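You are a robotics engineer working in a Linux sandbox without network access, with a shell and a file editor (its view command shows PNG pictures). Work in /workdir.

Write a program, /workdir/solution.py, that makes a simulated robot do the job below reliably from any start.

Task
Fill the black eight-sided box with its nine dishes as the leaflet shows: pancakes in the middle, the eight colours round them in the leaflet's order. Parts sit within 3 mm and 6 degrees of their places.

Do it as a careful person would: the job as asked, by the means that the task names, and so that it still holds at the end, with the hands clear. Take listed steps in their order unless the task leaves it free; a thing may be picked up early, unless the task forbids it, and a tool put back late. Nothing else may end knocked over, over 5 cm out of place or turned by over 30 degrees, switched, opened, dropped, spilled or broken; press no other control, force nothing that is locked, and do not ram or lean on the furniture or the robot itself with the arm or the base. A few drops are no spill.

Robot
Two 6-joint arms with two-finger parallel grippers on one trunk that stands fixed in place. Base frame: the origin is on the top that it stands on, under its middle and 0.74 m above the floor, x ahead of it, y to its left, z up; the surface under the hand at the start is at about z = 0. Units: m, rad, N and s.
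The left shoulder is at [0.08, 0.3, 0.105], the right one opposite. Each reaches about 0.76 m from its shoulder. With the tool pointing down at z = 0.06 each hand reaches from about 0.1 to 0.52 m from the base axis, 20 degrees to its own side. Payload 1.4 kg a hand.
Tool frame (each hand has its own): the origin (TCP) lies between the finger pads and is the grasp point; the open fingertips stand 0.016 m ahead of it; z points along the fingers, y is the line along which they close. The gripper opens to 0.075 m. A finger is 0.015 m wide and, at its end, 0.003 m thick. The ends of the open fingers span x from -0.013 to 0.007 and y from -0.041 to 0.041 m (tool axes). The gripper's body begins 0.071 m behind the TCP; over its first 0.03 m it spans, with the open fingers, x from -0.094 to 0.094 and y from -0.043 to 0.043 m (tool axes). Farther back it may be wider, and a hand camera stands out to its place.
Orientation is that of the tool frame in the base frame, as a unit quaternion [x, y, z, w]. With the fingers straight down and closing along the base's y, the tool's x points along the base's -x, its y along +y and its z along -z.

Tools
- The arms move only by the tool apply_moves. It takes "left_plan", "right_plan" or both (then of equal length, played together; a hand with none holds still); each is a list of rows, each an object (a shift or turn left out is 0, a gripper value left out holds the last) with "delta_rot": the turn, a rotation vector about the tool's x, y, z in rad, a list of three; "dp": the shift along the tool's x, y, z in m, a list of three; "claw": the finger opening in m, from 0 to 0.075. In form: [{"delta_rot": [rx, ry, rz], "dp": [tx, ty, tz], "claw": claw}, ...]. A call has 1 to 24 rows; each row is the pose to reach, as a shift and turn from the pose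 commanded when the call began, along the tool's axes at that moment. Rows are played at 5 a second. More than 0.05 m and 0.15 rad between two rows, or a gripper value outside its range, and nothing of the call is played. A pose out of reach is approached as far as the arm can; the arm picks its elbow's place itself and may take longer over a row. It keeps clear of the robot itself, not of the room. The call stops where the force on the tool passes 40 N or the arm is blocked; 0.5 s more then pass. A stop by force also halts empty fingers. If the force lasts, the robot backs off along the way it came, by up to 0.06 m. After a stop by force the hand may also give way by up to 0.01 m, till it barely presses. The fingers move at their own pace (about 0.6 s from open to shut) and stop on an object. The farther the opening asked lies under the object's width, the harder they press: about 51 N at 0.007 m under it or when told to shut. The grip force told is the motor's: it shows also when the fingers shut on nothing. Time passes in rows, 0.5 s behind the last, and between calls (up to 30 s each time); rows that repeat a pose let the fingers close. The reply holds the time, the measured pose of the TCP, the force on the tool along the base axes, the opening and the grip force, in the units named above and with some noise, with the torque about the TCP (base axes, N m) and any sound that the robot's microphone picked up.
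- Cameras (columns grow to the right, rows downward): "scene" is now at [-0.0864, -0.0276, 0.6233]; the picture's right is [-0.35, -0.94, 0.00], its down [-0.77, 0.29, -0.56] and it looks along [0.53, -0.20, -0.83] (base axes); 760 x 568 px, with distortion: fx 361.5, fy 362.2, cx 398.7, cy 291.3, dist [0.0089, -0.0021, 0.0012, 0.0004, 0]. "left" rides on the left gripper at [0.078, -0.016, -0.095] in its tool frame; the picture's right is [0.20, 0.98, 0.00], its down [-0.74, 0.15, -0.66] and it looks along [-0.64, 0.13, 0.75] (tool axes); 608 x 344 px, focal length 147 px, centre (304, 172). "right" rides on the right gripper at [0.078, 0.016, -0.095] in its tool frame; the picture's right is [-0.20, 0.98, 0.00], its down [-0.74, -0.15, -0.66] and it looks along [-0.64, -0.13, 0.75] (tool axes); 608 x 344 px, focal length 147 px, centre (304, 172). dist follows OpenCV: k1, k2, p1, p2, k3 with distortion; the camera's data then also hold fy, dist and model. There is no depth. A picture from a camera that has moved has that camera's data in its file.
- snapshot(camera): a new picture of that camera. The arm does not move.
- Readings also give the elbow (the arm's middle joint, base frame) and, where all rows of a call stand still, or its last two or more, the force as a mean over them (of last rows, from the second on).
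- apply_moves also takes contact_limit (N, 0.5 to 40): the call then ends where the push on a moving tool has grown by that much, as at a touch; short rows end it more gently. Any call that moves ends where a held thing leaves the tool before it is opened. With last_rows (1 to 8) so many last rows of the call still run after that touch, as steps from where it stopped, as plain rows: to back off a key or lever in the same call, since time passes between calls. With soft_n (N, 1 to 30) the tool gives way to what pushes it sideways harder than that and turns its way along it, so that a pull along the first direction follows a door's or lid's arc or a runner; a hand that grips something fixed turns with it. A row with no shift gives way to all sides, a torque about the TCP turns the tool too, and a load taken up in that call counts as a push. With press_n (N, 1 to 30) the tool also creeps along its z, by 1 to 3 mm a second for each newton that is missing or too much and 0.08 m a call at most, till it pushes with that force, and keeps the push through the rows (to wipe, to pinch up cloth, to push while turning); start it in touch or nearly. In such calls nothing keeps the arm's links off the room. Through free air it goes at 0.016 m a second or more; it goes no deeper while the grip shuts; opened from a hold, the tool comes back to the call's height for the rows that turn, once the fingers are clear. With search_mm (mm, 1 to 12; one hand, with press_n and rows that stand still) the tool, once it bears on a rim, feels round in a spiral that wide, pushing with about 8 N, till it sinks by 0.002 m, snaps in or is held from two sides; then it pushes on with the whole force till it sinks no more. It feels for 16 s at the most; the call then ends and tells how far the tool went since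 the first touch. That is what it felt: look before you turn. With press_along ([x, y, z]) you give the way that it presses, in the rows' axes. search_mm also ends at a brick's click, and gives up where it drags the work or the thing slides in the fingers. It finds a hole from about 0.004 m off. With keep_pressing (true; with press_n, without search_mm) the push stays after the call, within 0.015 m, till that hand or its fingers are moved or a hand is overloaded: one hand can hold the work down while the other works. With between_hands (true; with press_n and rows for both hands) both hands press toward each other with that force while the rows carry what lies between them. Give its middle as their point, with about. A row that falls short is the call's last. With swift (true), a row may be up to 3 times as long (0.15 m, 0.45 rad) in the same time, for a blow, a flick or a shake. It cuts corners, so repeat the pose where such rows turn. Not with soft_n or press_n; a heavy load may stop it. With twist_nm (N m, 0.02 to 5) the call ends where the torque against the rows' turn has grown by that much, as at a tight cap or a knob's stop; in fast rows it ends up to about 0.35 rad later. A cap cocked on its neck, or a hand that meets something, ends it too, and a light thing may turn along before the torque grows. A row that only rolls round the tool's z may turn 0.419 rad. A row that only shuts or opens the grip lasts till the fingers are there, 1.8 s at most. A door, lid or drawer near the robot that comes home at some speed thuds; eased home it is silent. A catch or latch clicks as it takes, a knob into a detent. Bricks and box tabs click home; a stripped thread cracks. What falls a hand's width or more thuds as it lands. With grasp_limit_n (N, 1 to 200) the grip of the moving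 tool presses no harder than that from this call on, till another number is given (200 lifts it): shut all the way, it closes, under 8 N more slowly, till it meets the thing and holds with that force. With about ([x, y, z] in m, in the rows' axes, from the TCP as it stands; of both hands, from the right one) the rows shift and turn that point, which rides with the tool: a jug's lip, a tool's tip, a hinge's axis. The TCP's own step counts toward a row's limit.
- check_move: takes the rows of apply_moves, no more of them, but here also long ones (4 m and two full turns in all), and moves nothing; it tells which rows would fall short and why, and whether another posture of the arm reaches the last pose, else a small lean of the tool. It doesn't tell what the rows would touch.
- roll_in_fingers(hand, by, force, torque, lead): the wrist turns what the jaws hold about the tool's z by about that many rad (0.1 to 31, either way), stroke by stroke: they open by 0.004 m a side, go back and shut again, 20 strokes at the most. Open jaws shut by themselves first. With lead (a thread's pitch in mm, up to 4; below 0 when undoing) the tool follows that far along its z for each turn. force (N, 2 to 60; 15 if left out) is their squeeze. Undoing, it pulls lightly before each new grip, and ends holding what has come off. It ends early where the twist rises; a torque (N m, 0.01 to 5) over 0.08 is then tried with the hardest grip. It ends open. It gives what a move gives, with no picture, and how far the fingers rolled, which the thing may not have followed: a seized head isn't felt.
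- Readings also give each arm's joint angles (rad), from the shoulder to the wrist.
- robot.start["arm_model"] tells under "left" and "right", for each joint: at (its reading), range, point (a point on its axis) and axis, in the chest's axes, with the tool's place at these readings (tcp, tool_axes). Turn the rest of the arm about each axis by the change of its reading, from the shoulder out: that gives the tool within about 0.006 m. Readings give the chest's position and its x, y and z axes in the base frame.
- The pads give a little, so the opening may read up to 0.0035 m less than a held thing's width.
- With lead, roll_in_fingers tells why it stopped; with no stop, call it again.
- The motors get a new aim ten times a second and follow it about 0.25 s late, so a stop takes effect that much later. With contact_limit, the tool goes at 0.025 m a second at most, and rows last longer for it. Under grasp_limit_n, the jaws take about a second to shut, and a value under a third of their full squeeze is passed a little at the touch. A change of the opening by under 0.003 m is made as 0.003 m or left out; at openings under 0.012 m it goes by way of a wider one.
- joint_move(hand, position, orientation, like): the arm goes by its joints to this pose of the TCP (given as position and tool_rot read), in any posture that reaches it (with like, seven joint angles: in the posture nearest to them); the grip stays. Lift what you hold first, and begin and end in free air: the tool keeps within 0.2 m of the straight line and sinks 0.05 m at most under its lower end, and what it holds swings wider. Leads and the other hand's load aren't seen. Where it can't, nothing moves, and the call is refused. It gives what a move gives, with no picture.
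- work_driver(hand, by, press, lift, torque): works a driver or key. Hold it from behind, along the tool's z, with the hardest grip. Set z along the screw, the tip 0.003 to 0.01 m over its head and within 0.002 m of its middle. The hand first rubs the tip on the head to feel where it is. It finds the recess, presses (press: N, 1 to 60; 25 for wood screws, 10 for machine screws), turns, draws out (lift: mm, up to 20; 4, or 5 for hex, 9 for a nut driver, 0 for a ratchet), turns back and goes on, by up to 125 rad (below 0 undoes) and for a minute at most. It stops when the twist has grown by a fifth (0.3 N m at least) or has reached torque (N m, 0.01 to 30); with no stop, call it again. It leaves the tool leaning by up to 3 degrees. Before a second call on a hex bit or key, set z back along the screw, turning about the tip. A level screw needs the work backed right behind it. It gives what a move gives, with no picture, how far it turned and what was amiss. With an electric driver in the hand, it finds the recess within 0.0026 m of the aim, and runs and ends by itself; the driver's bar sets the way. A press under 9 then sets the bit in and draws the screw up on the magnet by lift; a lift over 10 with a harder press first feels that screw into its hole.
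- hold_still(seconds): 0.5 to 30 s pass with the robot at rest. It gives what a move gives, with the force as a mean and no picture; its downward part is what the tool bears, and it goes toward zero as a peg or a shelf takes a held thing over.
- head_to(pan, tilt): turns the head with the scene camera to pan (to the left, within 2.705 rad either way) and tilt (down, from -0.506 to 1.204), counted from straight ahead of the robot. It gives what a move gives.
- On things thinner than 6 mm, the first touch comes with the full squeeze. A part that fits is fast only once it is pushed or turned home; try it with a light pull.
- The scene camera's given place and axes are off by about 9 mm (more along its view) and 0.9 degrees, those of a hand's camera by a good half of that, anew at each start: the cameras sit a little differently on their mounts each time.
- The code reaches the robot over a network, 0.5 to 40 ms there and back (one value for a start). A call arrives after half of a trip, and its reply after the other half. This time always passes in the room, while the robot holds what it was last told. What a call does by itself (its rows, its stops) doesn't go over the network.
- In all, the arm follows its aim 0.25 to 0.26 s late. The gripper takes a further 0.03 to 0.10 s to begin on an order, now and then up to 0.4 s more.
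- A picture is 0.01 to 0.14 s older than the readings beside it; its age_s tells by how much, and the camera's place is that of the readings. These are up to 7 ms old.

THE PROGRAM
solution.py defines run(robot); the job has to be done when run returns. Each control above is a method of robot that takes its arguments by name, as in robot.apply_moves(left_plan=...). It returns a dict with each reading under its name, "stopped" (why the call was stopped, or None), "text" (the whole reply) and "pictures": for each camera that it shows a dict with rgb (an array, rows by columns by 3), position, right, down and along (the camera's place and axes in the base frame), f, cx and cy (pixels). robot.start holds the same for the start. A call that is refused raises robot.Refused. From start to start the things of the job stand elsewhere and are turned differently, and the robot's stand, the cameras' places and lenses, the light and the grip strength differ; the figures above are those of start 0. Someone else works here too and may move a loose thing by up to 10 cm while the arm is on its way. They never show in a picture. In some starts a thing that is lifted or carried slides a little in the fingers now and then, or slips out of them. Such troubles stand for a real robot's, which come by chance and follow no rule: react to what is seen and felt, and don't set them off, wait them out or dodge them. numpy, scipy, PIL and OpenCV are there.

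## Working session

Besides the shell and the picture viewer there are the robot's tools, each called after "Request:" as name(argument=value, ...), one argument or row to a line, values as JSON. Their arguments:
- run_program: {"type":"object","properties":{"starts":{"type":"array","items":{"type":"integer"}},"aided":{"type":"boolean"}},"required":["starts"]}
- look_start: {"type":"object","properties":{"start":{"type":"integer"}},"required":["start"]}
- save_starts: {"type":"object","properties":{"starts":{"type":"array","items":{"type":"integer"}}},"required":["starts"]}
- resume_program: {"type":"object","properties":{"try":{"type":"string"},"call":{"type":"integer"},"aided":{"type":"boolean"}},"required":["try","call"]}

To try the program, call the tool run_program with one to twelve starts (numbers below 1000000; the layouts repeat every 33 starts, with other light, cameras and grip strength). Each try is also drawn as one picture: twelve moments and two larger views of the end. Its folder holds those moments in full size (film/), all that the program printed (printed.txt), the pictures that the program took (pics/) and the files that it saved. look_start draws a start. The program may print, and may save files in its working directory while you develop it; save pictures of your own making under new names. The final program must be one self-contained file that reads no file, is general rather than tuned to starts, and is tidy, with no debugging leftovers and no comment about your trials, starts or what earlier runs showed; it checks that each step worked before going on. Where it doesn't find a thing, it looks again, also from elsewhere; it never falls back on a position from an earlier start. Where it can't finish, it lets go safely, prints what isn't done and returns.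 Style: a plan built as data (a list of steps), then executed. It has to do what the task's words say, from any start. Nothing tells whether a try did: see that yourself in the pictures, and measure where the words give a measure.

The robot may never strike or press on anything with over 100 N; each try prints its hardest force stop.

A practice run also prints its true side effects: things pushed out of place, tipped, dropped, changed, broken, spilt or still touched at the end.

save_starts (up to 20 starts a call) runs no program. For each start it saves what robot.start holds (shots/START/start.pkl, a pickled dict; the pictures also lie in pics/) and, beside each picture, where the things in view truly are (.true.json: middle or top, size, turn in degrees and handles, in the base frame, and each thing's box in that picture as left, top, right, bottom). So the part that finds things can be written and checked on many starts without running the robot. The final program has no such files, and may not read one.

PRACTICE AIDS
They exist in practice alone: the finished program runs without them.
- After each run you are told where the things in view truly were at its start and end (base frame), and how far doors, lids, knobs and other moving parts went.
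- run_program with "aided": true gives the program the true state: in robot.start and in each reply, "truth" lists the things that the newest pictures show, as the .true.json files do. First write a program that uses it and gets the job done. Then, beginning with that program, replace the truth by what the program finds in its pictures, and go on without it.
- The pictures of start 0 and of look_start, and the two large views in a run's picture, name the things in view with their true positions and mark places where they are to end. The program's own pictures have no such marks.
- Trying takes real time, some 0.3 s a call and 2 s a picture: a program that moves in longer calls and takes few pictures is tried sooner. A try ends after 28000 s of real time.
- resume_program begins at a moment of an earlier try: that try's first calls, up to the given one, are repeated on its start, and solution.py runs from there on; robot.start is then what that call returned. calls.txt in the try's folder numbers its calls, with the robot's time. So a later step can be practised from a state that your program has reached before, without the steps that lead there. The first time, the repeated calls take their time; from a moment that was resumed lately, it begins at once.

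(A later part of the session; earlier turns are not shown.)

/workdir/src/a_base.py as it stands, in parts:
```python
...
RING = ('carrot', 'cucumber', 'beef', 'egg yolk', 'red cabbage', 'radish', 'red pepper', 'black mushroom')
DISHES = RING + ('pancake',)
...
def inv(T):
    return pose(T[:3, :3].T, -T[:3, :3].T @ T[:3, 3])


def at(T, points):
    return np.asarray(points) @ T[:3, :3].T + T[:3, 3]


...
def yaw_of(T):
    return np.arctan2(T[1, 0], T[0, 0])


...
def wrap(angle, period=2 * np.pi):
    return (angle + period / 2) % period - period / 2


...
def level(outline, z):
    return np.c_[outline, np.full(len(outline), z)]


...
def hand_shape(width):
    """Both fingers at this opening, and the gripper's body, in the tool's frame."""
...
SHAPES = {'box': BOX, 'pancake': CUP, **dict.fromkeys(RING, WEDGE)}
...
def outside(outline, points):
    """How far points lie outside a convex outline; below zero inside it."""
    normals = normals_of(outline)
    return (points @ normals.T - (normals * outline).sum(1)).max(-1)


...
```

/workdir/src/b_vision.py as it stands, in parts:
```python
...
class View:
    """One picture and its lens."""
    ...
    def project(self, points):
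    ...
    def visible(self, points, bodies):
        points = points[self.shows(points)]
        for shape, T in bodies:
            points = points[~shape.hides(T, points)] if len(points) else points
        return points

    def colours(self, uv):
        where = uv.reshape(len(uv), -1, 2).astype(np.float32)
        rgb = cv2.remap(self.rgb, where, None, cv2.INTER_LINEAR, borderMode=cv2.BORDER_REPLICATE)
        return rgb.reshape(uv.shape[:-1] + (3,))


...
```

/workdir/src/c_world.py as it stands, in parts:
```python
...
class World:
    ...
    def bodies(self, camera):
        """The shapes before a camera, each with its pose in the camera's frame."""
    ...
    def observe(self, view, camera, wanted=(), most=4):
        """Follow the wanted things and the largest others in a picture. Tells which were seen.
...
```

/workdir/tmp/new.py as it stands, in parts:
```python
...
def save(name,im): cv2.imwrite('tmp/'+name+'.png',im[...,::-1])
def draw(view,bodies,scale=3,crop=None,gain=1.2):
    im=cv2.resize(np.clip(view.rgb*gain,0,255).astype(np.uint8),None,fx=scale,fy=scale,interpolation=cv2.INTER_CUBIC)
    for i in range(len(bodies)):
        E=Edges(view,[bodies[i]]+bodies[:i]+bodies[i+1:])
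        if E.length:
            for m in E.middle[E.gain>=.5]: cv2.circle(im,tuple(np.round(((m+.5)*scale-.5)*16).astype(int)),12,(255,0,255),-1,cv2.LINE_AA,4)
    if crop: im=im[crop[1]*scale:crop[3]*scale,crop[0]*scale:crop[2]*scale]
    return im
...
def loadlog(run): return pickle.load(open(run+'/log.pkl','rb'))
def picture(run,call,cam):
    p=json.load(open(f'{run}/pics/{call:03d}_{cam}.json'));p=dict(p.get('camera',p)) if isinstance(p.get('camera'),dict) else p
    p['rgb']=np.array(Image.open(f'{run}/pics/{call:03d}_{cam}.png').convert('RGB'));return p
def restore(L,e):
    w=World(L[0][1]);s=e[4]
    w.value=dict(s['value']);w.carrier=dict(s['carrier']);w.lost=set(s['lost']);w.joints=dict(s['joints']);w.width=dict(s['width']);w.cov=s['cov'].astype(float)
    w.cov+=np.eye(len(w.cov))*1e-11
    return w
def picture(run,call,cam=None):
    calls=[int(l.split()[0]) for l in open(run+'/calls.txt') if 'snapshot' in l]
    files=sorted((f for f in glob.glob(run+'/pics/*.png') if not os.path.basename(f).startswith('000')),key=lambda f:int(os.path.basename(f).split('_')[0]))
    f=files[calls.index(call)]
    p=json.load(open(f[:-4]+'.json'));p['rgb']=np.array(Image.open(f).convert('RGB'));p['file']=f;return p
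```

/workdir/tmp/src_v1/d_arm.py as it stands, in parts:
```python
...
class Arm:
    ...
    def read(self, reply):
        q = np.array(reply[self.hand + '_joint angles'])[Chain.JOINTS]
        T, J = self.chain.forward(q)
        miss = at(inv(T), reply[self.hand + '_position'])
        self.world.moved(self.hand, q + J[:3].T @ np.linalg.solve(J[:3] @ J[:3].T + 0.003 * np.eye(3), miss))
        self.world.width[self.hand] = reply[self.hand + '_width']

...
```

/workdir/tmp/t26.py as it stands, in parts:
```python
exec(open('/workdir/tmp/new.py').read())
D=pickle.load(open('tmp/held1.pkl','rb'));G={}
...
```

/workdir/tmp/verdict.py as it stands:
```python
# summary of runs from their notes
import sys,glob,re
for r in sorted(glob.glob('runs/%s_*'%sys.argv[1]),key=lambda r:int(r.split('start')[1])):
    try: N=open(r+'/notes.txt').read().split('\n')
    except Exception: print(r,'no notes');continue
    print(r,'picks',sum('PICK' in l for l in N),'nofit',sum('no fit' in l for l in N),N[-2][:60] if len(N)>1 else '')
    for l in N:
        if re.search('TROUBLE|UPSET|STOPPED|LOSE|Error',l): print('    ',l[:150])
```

```bash
cd /workdir; python3 tmp/verdict.py 008 | cut -c1-125 | awk '{k=$0; sub(/^ *\[[0-9]+ [0-9]+s\]/,"",k); if (c[k]++<2) print; if (/^runs/) delete c}' | head -110
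```

```text
runs/008_start0 picks 15 nofit 5 
     [216 394s]   LOSE ('radish',)
     [216 394s]   LOSE ('radish',)
     [216 394s] TROUBLE lost sight of: radish
     [220 407s] TROUBLE the radish is not where it was
     [223 416s]   LOSE ('pancake',)
     [223 416s] TROUBLE the radish is not where it was
     [236 449s]   LOSE ('pancake',)
runs/008_start1 picks 16 nofit 25 
     [273 467s]   LOSE ('radish',)
     [273 467s]   LOSE ('radish',)
     [273 467s] TROUBLE lost sight of: radish
     [277 481s] TROUBLE the radish is not where it was
     [342 603s]   LOSE ('box',)
     [342 603s] TROUBLE lost sight of: box
     [356 635s]   UPSET box table q 0.54 chi 56 [ 1.35 -0.25 -1.29  0.59 -1.71  0.07]
     [368 692s]   UPSET red cabbage box q 0.85 chi 32 [-1.33 -0.7  -3.07 -0.05  0.71 -0.09]
     [430 790s]   LOSE ('box',)
     [430 790s] TROUBLE lost sight of: box
     [453 843s]   UPSET box table q 0.45 chi 33 [ 0.45  0.72  1.25  1.31 -1.15  0.43]
     [453 843s]   UPSET pancake box q 0.51 chi 44 [ 0.32 -0.17 -3.29 -0.15  1.45 -0.69]
     [495 996s] TROUBLE no way to the box for: radish, black mushroom
     [499 1004s] TROUBLE no way to the box for: radish, black mushroom
     [501 1008s] TROUBLE no way to the box for: radish
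     [505 1014s] TROUBLE no way to the box for: radish, red pepper
     [509 1021s]   UPSET pancake box q 0.54 chi 104 [-3.6   0.92 -1.68  0.5   0.94 -0.1 ]
     [509 1021s]   UPSET black mushroom box q 0.57 chi 93 [-0.76 -1.52 -4.13 -2.18 -2.    0.74]
     [509 1021s]   UPSET cucumber box q 0.65 chi 90 [-2.73 -3.44  0.83 -0.32  0.97  0.18]
     [509 1021s]   UPSET red cabbage box q 0.64 chi 83 [ 1.63  1.95 -0.9   0.64  1.58  0.44]
     [509 1021s]   UPSET carrot box q 0.53 chi 95 [-1.85 -1.87 -2.27 -0.38 -0.55  0.05]
     [509 1021s]   UPSET egg yolk box q 0.48 chi 50 [-0.36 -1.08 -1.75  1.89 -0.51  0.28]
     [509 1021s] TROUBLE no way to the box for: radish, red pepper
     [511 1026s]   UPSET egg yolk box q 0.60 chi 34 [-0.19  4.58 -0.66  3.45  1.59 -0.5 ]
     [511 1026s]   UPSET red cabbage box q 0.67 chi 49 [-3.19 -2.29 -0.37 -1.49  1.38 -0.61]
     [511 1026s]   UPSET pancake box q 0.59 chi 51 [ 2.98 -0.98  0.73  0.34  0.14  0.52]
     [511 1026s]   UPSET cucumber box q 0.58 chi 44 [1.4  3.09 0.   0.11 0.69 0.1 ]
     [511 1026s]   UPSET black mushroom box q 0.58 chi 42 [ 3.47 -1.19  0.1   0.32 -0.49 -0.06]
     [515 1035s]   UPSET radish box q 0.64 chi 113 [-0.74 -3.38  1.81 -0.76  0.8  -0.28]
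     [538 1074s] TROUBLE no way to the box for: carrot
     [540 1076s] TROUBLE no way to the box for: carrot
runs/008_start3 picks 11 nofit 0 
     [27 69s]   UPSET red pepper right q 0.74 chi 361 [-0.62 -0.18 -6.83 -0.66  0.97 -0.01]
     [294 553s]   LOSE ('box',)
     [294 553s] TROUBLE lost sight of: box
     [323 617s]   UPSET box table q 0.49 chi 30 [ 0.13 -0.18 -0.1  -0.76 -1.54  0.2 ]
     [325 621s]   UPSET box table q 0.54 chi 53 [ 0.69 -0.84 -1.24 -0.21 -1.46  0.03]
     [328 628s]   UPSET beef box q 0.65 chi 35 [ 0.19 -0.65  3.14 -0.86 -1.19 -0.01]
     [347 714s] TROUBLE cannot find: egg yolk
     [366 815s] TROUBLE cannot find: egg yolk
runs/008_start8 picks 2 nofit 16 
     [69 139s] TROUBLE the radish is in the way of the red cabbage
     [72 142s] TROUBLE the radish is in the way of the red cabbage
runs/008_start13 picks 14 nofit 17 
     [147 282s] TROUBLE the carrot does not go down
     [269 520s] TROUBLE cannot find: radish
     [288 622s] TROUBLE cannot find: radish
     [377 1179s]   LOSE ('egg yolk',)
     [693 1830s]   LOSE ('box',)
     [693 1830s] TROUBLE lost sight of: box
     [725 1894s]   LOSE ('egg yolk', 'cucumber', 'carrot', 'radish', 'black mushroom', 'red cabbage', 'red pepper')
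     [744 1955s] TROUBLE cannot find: egg yolk
     [763 2015s] TROUBLE cannot find: egg yolk
runs/008_start21 picks 28 nofit 39 
     [141 268s]   UPSET carrot right q 0.61 chi 85 [-1.15  0.62 -3.54  0.99  1.61  0.74]
     [195 358s]   LOSE ('pancake',)
     [195 358s]   LOSE ('radish',)
     [195 358s] TROUBLE the radish is not where it was
     [206 393s]   LOSE ('pancake',)
     [206 393s]   LOSE ('radish',)
     [206 393s] TROUBLE the radish is not where it was
     [319 701s] STOPPED stopped in row 9 (right hand): the held thing left the tool; the commanded pose is now the measured o
     [319 701s] TROUBLE the right arm stopped: stopped in row 9 (right hand): the held thing left the tool; the commanded pos
     [321 704s]   LOSE ('egg yolk',)
     [337 738s]   UPSET egg yolk right q 0.60 chi 88 [ 0.02  0.4  -3.56  1.09  0.78 -0.12]
     [428 908s]   UPSET cucumber right q 0.69 chi 294 [ 0.29  0.26 -6.89 -0.4  -0.35 -0.2 ]
     [516 1074s]   LOSE ('egg yolk',)
     [530 1115s] STOPPED stopped in row 7 (left hand): the held thing left the tool; the commanded pose is now the measured o
     [530 1115s] TROUBLE the left arm stopped: stopped in row 7 (left hand): the held thing left the tool; the commanded pose
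     [548 1155s]   LOSE ('beef',)
     [548 1155s] TROUBLE the pancake is not where it was
     [564 1209s]   LOSE ('beef',)
     [564 1209s] TROUBLE the pancake is not where it was
```

```bash
cd /workdir; export OMP_NUM_THREADS=1; grep "no fit" runs/008_start1/notes.txt | sed 's/  no fit right//' | cut -c1-60 | head -14; grep -h "no fit" runs/008_start{3,13,21}/notes.txt | grep box | head; cat > tmp/show.py <<'E'
exec(open('/workdir/tmp/new.py').read())
ims=[]
for arg in sys.argv[1:]:
    run,c=arg.split(':');run=glob.glob('runs/'+run.replace('_','_start'))[0];c=int(c);L=loadlog(run)
    e=next(e for e in L if e[0]=='state' and e[1]==c)
    w=restore(L,e);v=View(picture(run,c));B=w.bodies(e[2]);seen=w.observe(v,e[2],e[3]);print(c,e[3],seen,'blur %.2f'%v.blur)
    B.update(w.bodies(e[2]))
    sc=3 if len(sys.argv)<=3 else 2
    im=draw(v,list(B.values()),sc,gain=1.1) if e[2]!='scene' else draw(v,list(B.values()),2,gain=1.1)
    if e[2]!='scene': im=im[:sc*260,sc*90:sc*518]
    else: im=cv2.resize(im,(sc*428,sc*260))
    ims.append(im)
if len(ims)<=2: save('a',np.vstack(ims))
else:
    if len(ims)%2: ims.append(ims[0]*0)
    save('a',np.vstack([np.hstack(ims[k:k+2]) for k in range(0,len(ims),2)]))
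E
python3 tmp/show.py 008_1:342 008_1:430 008_3:294 008_13:693
```

```text
[273 467s]  radish ['0.74', '0.79', '0.66'] 337
[361 641s]   no fit scene red cabbage ['0.38'] 167
[361 641s]   no fit scene radish ['0.39'] 170
[361 641s]   no fit scene red pepper ['0.37'] 162
[364 662s]   no fit scene red cabbage ['0.38'] 167
[364 662s]   no fit scene radish ['0.37'] 170
[364 662s]   no fit scene red pepper ['0.38'] 162
[366 680s]  red cabbage ['0.35'] 220
[455 843s]   no fit scene radish ['0.38'] 110
[465 916s]   no fit scene red pepper ['0.33'] 163
[493 993s]  radish ['0.34'] 313
[497 1000s]  radish ['0.32'] 314
[501 1008s]  radish ['0.30'] 313
[503 1011s]  radish ['0.29'] 314
342 ('cucumber', 'box') {'egg yolk', 'beef', 'red cabbage', 'cucumber'} blur 0.79
430 ('pancake', 'box') {'egg yolk', 'pancake', 'radish', 'beef', 'red cabbage'} blur 0.82
294 ('cucumber', 'box') {'egg yolk', 'beef', 'red cabbage', 'cucumber'} blur 0.85
693 ('pancake', 'box') {'egg yolk', 'pancake', 'radish', 'beef', 'red cabbage'} blur 0.92
```

View /workdir/tmp/a.png

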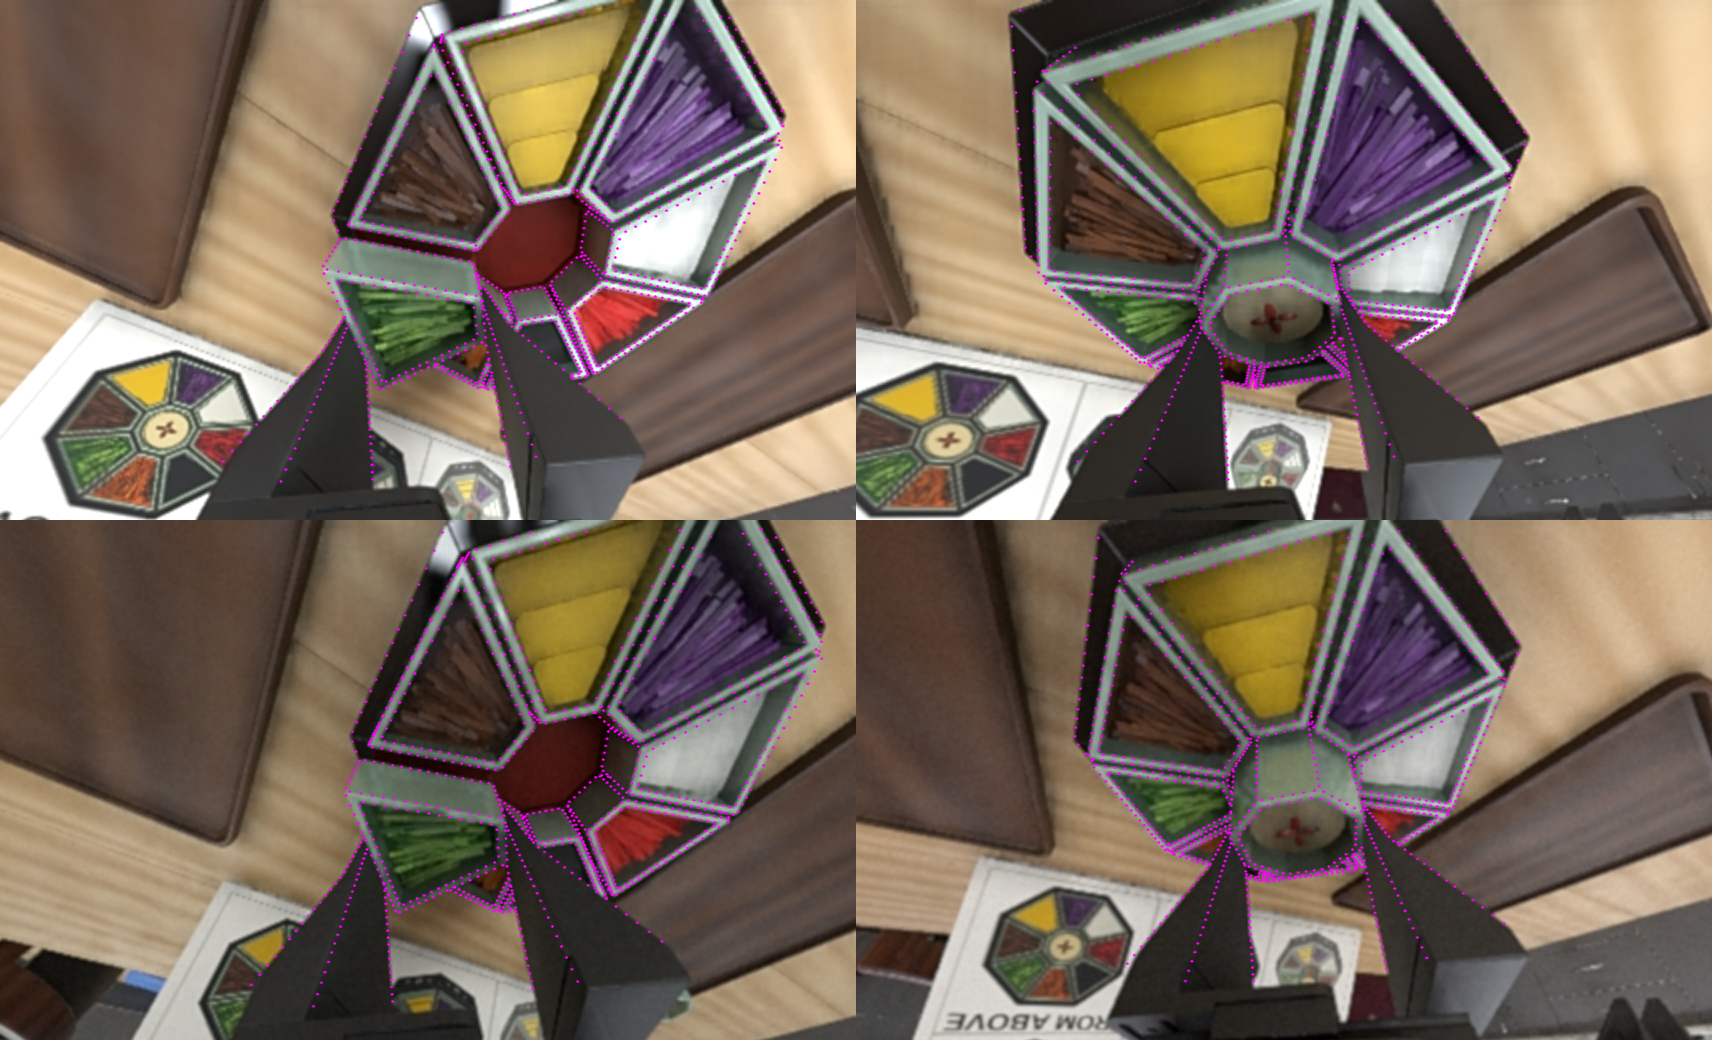

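```bash
cd /workdir; export OMP_NUM_THREADS=1; cat > tmp/mkcol.py <<'E'
exec(open('/workdir/tmp/new.py').read())
out=[]
for run in sys.argv[2:]:
    L=loadlog(run);S={e[1]:e for e in L if e[0]=='seen'};M={(e[1],e[3]):e for e in L if e[0]=='measure'}
    for e in [e for e in L if e[0]=='state' and e[1] in S][::2]:
        c,cam=e[1],e[2];W=S[c][3];s=e[4];v=View(picture(run,c))
        C=s['value']['scene'] if cam=='scene' else W[cam]@s['value'][cam,'mount'];back=inv(C)
        B={k:(SHAPES[k],back@T) for k,T in W.items() if k in SHAPES}
        if cam!='scene': B[cam]=(hand_shape(round(s['width'][cam],4)),back@W[cam])
        for n in S[c][5]&set(DISHES)&set(B):
            t=S[c][4].get(n)
            if not t or np.hypot(*(W[n][:2,3]-t['centre'][:2]))>0.025 or M[c,n][4]<0.55: continue
            if n!='pancake' and abs(wrap(yaw_of(W[n])-np.radians(t['yaw']+90)))>0.2: continue
            sh,T=B[n];o=[b for k,b in B.items() if k!=n]
            grid=np.mgrid[-0.03:0.03:0.002,-0.03:0.03:0.002].reshape(2,-1).T
            food=level(grid[outside(sh.outline,grid)<-0.007],sh.top-0.008)
            P=[v.visible(at(T,p),[(sh,T)]+o) for p in (food,sh.rim)]
            if len(P[0])<.5*len(food) or len(P[1])<.5*len(sh.rim): continue
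            out.append((run,c,cam,n,np.linalg.norm(T[:3,3]),v.colours(v.project(P[0])),v.colours(v.project(P[1]))))
print(len(out));pickle.dump(out,open(sys.argv[1],'wb'))
E
python3 tmp/mkcol.py tmp/col1.pkl runs/008_start{0,1,3,8} runs/007_start1 & python3 tmp/mkcol.py tmp/col2.pkl runs/008_start{13,21}; wait
cat > tmp/t27.py <<'E'
exec(open('/workdir/tmp/new.py').read())
D=sum((pickle.load(open(f,'rb')) for f in glob.glob('tmp/col?.pkl')),[])
im=np.full((800,1600,3),255,np.uint8)
COL=dict(zip(DISHES,[(255,130,0),(0,170,0),(120,70,40),(220,200,0),(150,0,200),(130,200,255),(255,0,0),(0,0,0),(255,150,200)]))
for r,c,cam,n,d,f,rim in D:
    x=np.log(np.median(f,0)+8)-np.log(np.median(rim,0)+8)
    a,b,l=x[0]-x[1],(x[0]+x[1])/2-x[2],x.mean()
    for p in ((300+a*330,520-b*330),(1300+l*300,520-b*330)): cv2.circle(im,(int(p[0]),int(p[1])),2 if cam!='scene' else 5,COL[n],-1 if cam!='scene' else 1)
for x0 in (300,1300): cv2.line(im,(x0,0),(x0,800),(200,200,200))
cv2.line(im,(0,520),(1600,520),(200,200,200));save('a',cv2.resize(im,None,fx=.8,fy=.8,interpolation=cv2.INTER_AREA))
R=np.array([np.log(np.median(d[6],0)+8) for d in D]);print('rim g-r',np.percentile(R[:,1]-R[:,0],[0,1,50,99,100]),'g-b',np.percentile(R[:,1]-R[:,2],[0,1,50,99,100]),'g',np.exp(np.percentile(R[:,1],[0,1,50,99,100]))-8)
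E
python3 tmp/t27.py
```

```text
736
1006Traceback (most recent call last):
  File "/workdir/tmp/t27.py", line 2, in <module>
    D=sum((pickle.load(open(f,'rb')) for f in glob.glob('tmp/col?.pkl')),[])
TypeError: can only concatenate list (not "dict") to list
```

View /workdir/tmp/a.png

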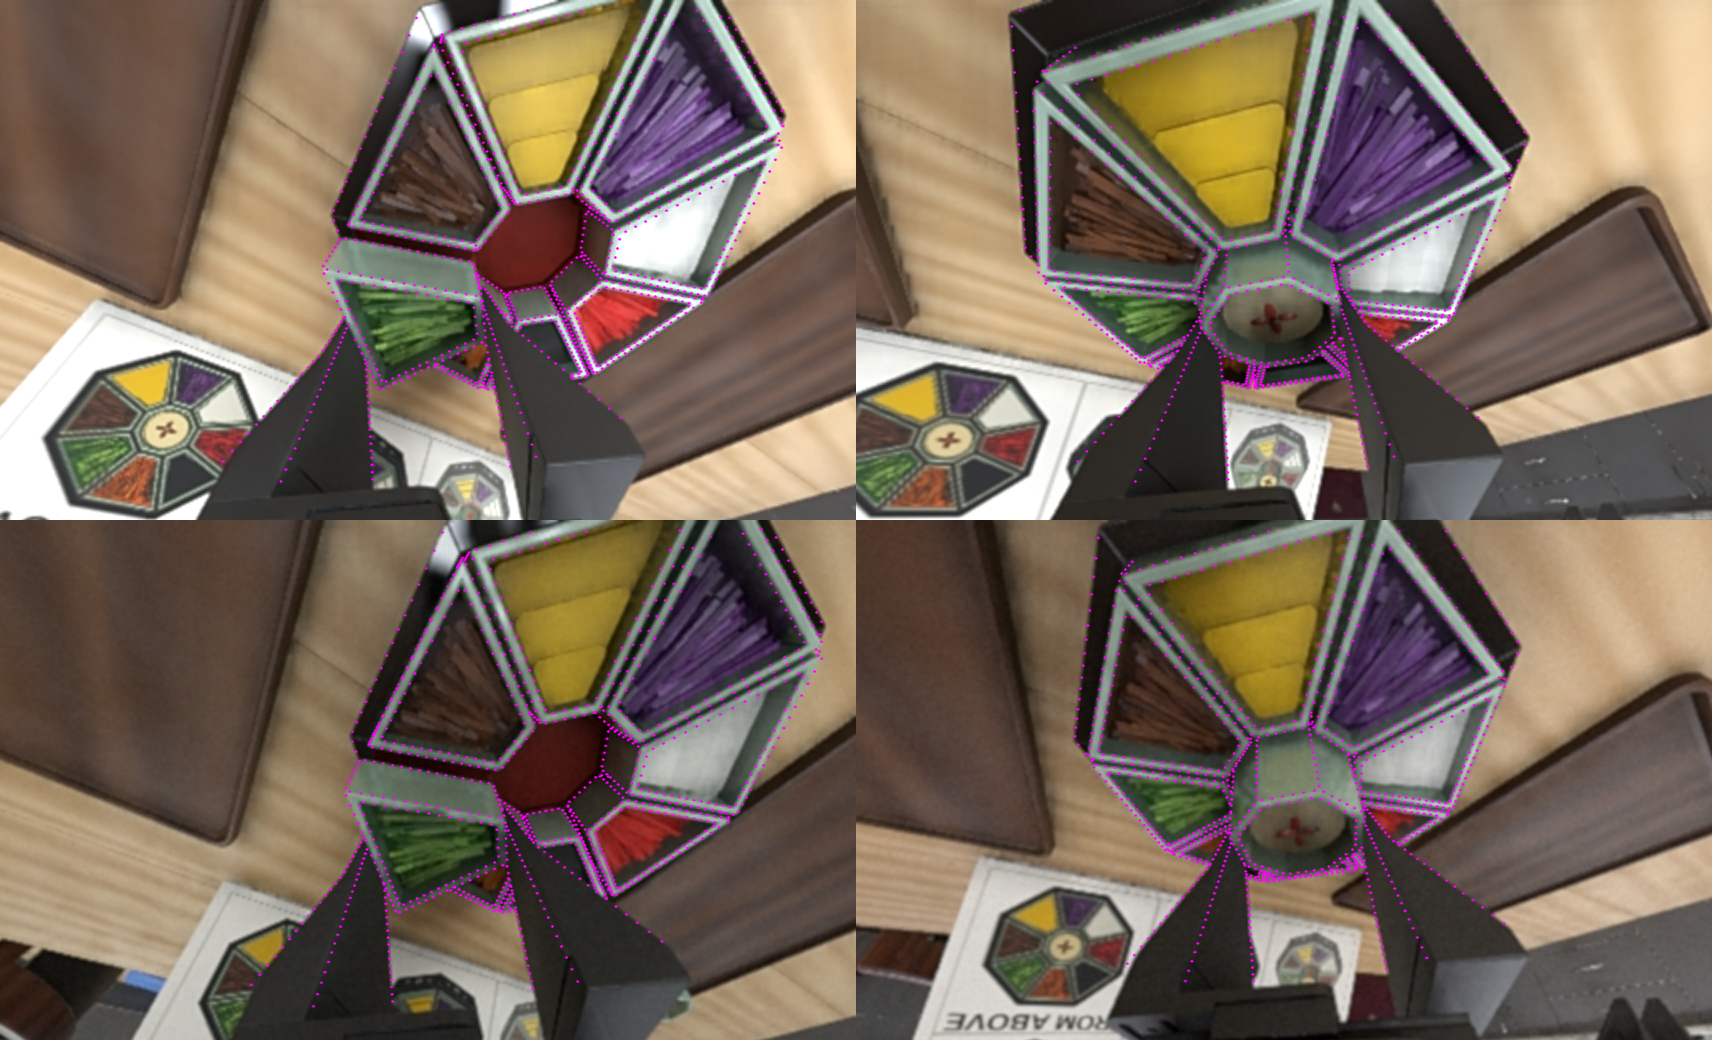

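```bash
cd /workdir; export OMP_NUM_THREADS=1; sed -i 's/col?.pkl/col[0-9].pkl/' tmp/t27.py; python3 tmp/t27.py
```

```text
rim g-r [-0.12 -0.02  0.09  0.14  0.16] g-b [-0.01  0.02  0.07  0.16  0.21] g [ 43.34  57.38 152.3  233.42 250.78]
```

View /workdir/tmp/a.png

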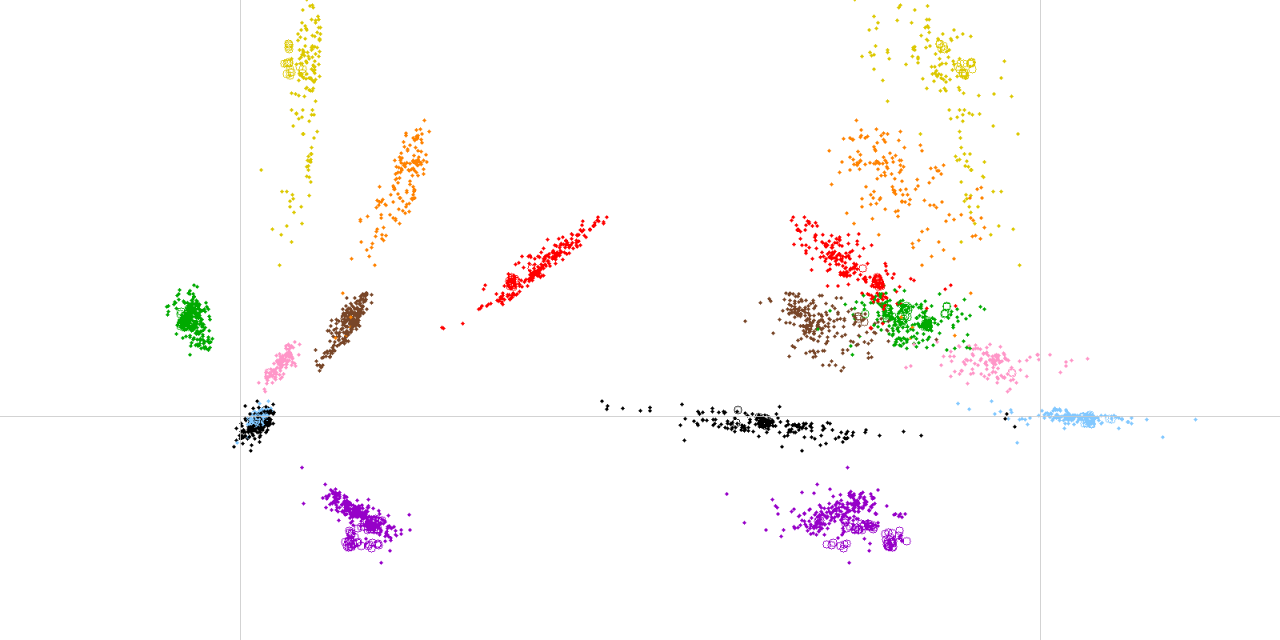

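```bash
cd /workdir; export OMP_NUM_THREADS=1; cat > tmp/t28.py <<'E'
exec(open('/workdir/tmp/new.py').read())
D=sum((pickle.load(open(f,'rb')) for f in glob.glob('tmp/col[0-9].pkl')),[])
X=np.array([np.log(np.median(d[5],0)+8)-np.log(np.median(d[6],0)+8) for d in D]);N=np.array([d[3] for d in D])
for lw in (0.65,0.55):
    Wm=np.eye(3)-lw/3;S={}
    for n in DISHES:
        x=X[N==n];m=np.median(x,0);u=np.linalg.svd((x-m)@Wm,full_matrices=False)[2][0];t=(x-m)@Wm@u
        dirn=np.linalg.lstsq(t[:,None],x-m,rcond=None)[0][0];a,b=np.percentile(t,[3,97]);S[n]=sorted([m+a*dirn,m+b*dirn],key=sum)
    def dist(x,n):
        seg=np.linspace(*S[n],12);return np.linalg.norm((x-seg)@Wm,axis=1).min()
    own=np.array([dist(x,n) for x,n in zip(X,N)]);oth=np.array([min([dist(x,k) for k in RING if k!=n]) if n!='pancake' else 9 for x,n in zip(X,N)])
    print(lw,'own',np.percentile(own,[50,95,99,100]),'margin',np.percentile(oth-own,[0,.3,1,3]))
    for i in np.nonzero(oth-own<0.03)[0]: print('  ',D[i][:5],X[i],own[i],oth[i])
for n in DISHES: print(repr(n)+':',tuple(tuple(float(round(v,2)) for v in e) for e in S[n]),',')
E
python3 tmp/t28.py | cut -c1-170; grep -n "search\|radish" runs/008_start8/notes.txt | head -8 | cut -c1-150;  sed -n '/PICK carrot/,/TROUBLE/p' runs/008_start13/notes.txt | cut -c1-130; python3 tmp/held.py runs/008_start13 120 165 | cut -c1-110
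```

```text
0.65 own [0.04 0.11 0.16 0.36] margin [-0.33 -0.06  0.11  0.18]
   ('runs/008_start21', 292, 'left', 'red cabbage', np.float64(0.2777391951987763)) [-0.75 -0.98 -0.67] 0.20519282436866038 0.1714740265452662
   ('runs/008_start1', 48, 'right', 'carrot', np.float64(0.27038462715016215)) [-0.21 -0.63 -0.75] 0.20280652765768037 0.13302071840019453
   ('runs/008_start3', 46, 'right', 'carrot', np.float64(0.22965143941507374)) [-0.05 -0.45 -0.56] 0.18959301973924364 0.21939244328467167
   ('runs/007_start1', 46, 'right', 'carrot', np.float64(0.26759270582366584)) [-0.24 -0.66 -0.83] 0.19801538862543983 0.13369204067095133
   ('runs/007_start1', 51, 'right', 'carrot', np.float64(0.23252245428053597)) [-0.26 -0.62 -0.73] 0.23842620042700513 0.10688915325993652
   ('runs/007_start1', 181, 'right', 'black mushroom', np.float64(0.15035760956609373)) [-0.1  -0.14 -0.08] 0.36284486065083715 0.053402856377712304
   ('runs/007_start1', 191, 'right', 'black mushroom', np.float64(0.15029725823961332)) [-0.14 -0.16 -0.14] 0.3411863665954366 0.048365251571776464
   ('runs/007_start1', 206, 'right', 'black mushroom', np.float64(0.15008481726326814)) [-0.11 -0.16 -0.14] 0.34747030371719523 0.018602003997169075
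0.55 own [0.04 0.12 0.19 0.47] margin [-0.43 -0.1   0.11  0.17]
   ('runs/008_start21', 292, 'left', 'red cabbage', np.float64(0.2777391951987763)) [-0.75 -0.98 -0.67] 0.20807253976936968 0.17162271121945205
   ('runs/008_start1', 48, 'right', 'carrot', np.float64(0.27038462715016215)) [-0.21 -0.63 -0.75] 0.26217289946208683 0.13929565258517299
   ('runs/008_start3', 46, 'right', 'carrot', np.float64(0.22965143941507374)) [-0.05 -0.45 -0.56] 0.23458808276925192 0.26422705435261445
   ('runs/007_start1', 46, 'right', 'carrot', np.float64(0.26759270582366584)) [-0.24 -0.66 -0.83] 0.2635631210585831 0.12646302424570083
   ('runs/007_start1', 51, 'right', 'carrot', np.float64(0.23252245428053597)) [-0.26 -0.62 -0.73] 0.29789531521077417 0.11985362975609709
   ('runs/007_start1', 181, 'right', 'black mushroom', np.float64(0.15035760956609373)) [-0.1  -0.14 -0.08] 0.46695112442417075 0.053650181073487915
   ('runs/007_start1', 191, 'right', 'black mushroom', np.float64(0.15029725823961332)) [-0.14 -0.16 -0.14] 0.43776928159014283 0.04833827029115111
   ('runs/007_start1', 206, 'right', 'black mushroom', np.float64(0.15008481726326814)) [-0.11 -0.16 -0.14] 0.44522577055775725 0.018511191868377356
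'carrot': ((-0.07, -0.76, -1.47), (0.1, -0.37, -0.72)) ,
'cucumber': ((-0.74, -0.55, -1.03), (-0.28, -0.12, -0.53)) ,
'beef': ((-0.73, -1.17, -1.33), (-0.42, -0.78, -0.87)) ,
'egg yolk': ((0.12, -0.17, -1.61), (0.21, -0.01, -0.67)) ,
'red cabbage': ((-0.92, -1.41, -0.81), (-0.52, -0.93, -0.34)) ,
'radish': ((-0.09, -0.18, -0.14), (0.41, 0.32, 0.38)) ,
'red pepper': ((-0.1, -1.43, -1.48), (0.03, -0.9, -0.84)) ,
'black mushroom': ((-1.58, -1.67, -1.63), (-0.7, -0.75, -0.67)) ,
'pancake': ((-0.27, -0.43, -0.56), (0.23, 0.08, -0.03)) ,
1:[1 0s] search scene still lost ['beef', 'carrot', 'radish', 'red cabbage', 'red pepper']
3:[12 30s] search right still lost ['beef', 'radish']
4:[13 30s] search scene still lost ['beef', 'radish']
5:[15 42s] search right still lost ['radish']
6:[16 42s] search scene still lost ['radish']
7:[18 54s] search right still lost []
9:[20 62s]   no fit right radish ['0.12'] 239
14:[30 80s]   no fit right radish ['0.08'] 411
[98 221s] PICK carrot right lean 0 at [ 406.49 -353.88    5.16]
[102 228s]   steer 2.0/3.4 [-2.    0.02 -0.32  0.02  0.08  0.26] calls 2
[109 235s]   steer 0.9/1.4 [-0.38 -0.8   0.22 -0.05  0.01  0.21] calls 7
[110 237s]   grip 0.04 0.0542
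[112 240s] LOWER carrot True [ 348.52 -184.23] in hand [-0.59  0.2  -0.06] lean 0.2
[122 254s]   steer 1.0/1.2 [ 0.97 -0.18  0.1  -0.16  0.01 -0.11] calls 7
[132 264s]   steer 0.7/1.0 [ 0.52  0.36 -0.26 -0.25  0.1  -0.01] calls 10
[147 282s]   steer 3.4/1.2 [ 2.83  1.05 -1.56  0.08 -0.08  0.01] calls 15
[147 282s] TROUBLE the carrot does not go down
120 carrot lean 0.3 true 1 z 43.6 true 44 q 0.66 chi 1 miss [  0.0   0.1  -0.3  -0.1   0.0  -0.0] sd [  0.4   
122 carrot lean 0.4 true 1 z 44.4 true 45 q 0.67 chi 0 miss [ -0.1   0.0  -0.1  -0.1   0.1   0.0] sd [  0.4   
126 carrot lean 0.3 true 1 z 28.5 true 29 q 0.70 chi 6 miss [ -0.3  -0.2   0.9   0.4   0.1   0.1] sd [  0.3   
129 carrot lean 0.6 true 1 z 29.7 true 30 q 0.72 chi 1 miss [ -0.2  -0.1   0.3   0.0   0.2   0.0] sd [  0.3   
132 carrot lean 0.6 true 1 z 29.8 true 30 q 0.70 chi 0 miss [ -0.1  -0.0   0.1  -0.0   0.1  -0.0] sd [  0.3   
140 carrot lean 0.4 true 1 z 13.5 true 14 q 0.74 chi 5 miss [ -0.0   0.4   0.4   0.8   0.0   0.3] sd [  0.3   
147 carrot lean 0.3 true 1 z 13.7 true 14 q 0.74 chi 1 miss [ -0.1   0.2   0.2   0.4   0.1   0.1] sd [  0.3   
151 carrot lean 0.4 true 1 z 60.5 true 60 q 0.72 chi 7 miss [  0.2  -0.3  -0.5  -0.8  -0.2  -0.5] sd [  0.4   
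153 carrot lean 0.4 true 1 z 43.7 true 44 q 0.71 chi 2 miss [  0.0  -0.2  -0.3  -0.4  -0.1  -0.3] sd [  0.3   
155 carrot lean 0.0 true 1 z 43.9 true 44 q 0.70 chi 1 miss [ -0.0   0.0  -0.4  -0.2   0.2  -0.1] sd [  0.3   
158 carrot lean 0.3 true 1 z 43.9 true 44 q 0.69 chi 1 miss [  0.1   0.0  -0.3  -0.2  -0.1  -0.1] sd [  0.4   
162 carrot lean 0.5 true 1 z 28.9 true 29 q 0.73 chi 2 miss [ -0.1  -0.1   0.5   0.2  -0.1   0.0] sd [  0.3   
164 carrot lean 0.6 true 1 z 28.9 true 29 q 0.72 chi 1 miss [ -0.2  -0.0   0.3   0.2   0.2   0.2] sd [  0.3   
```

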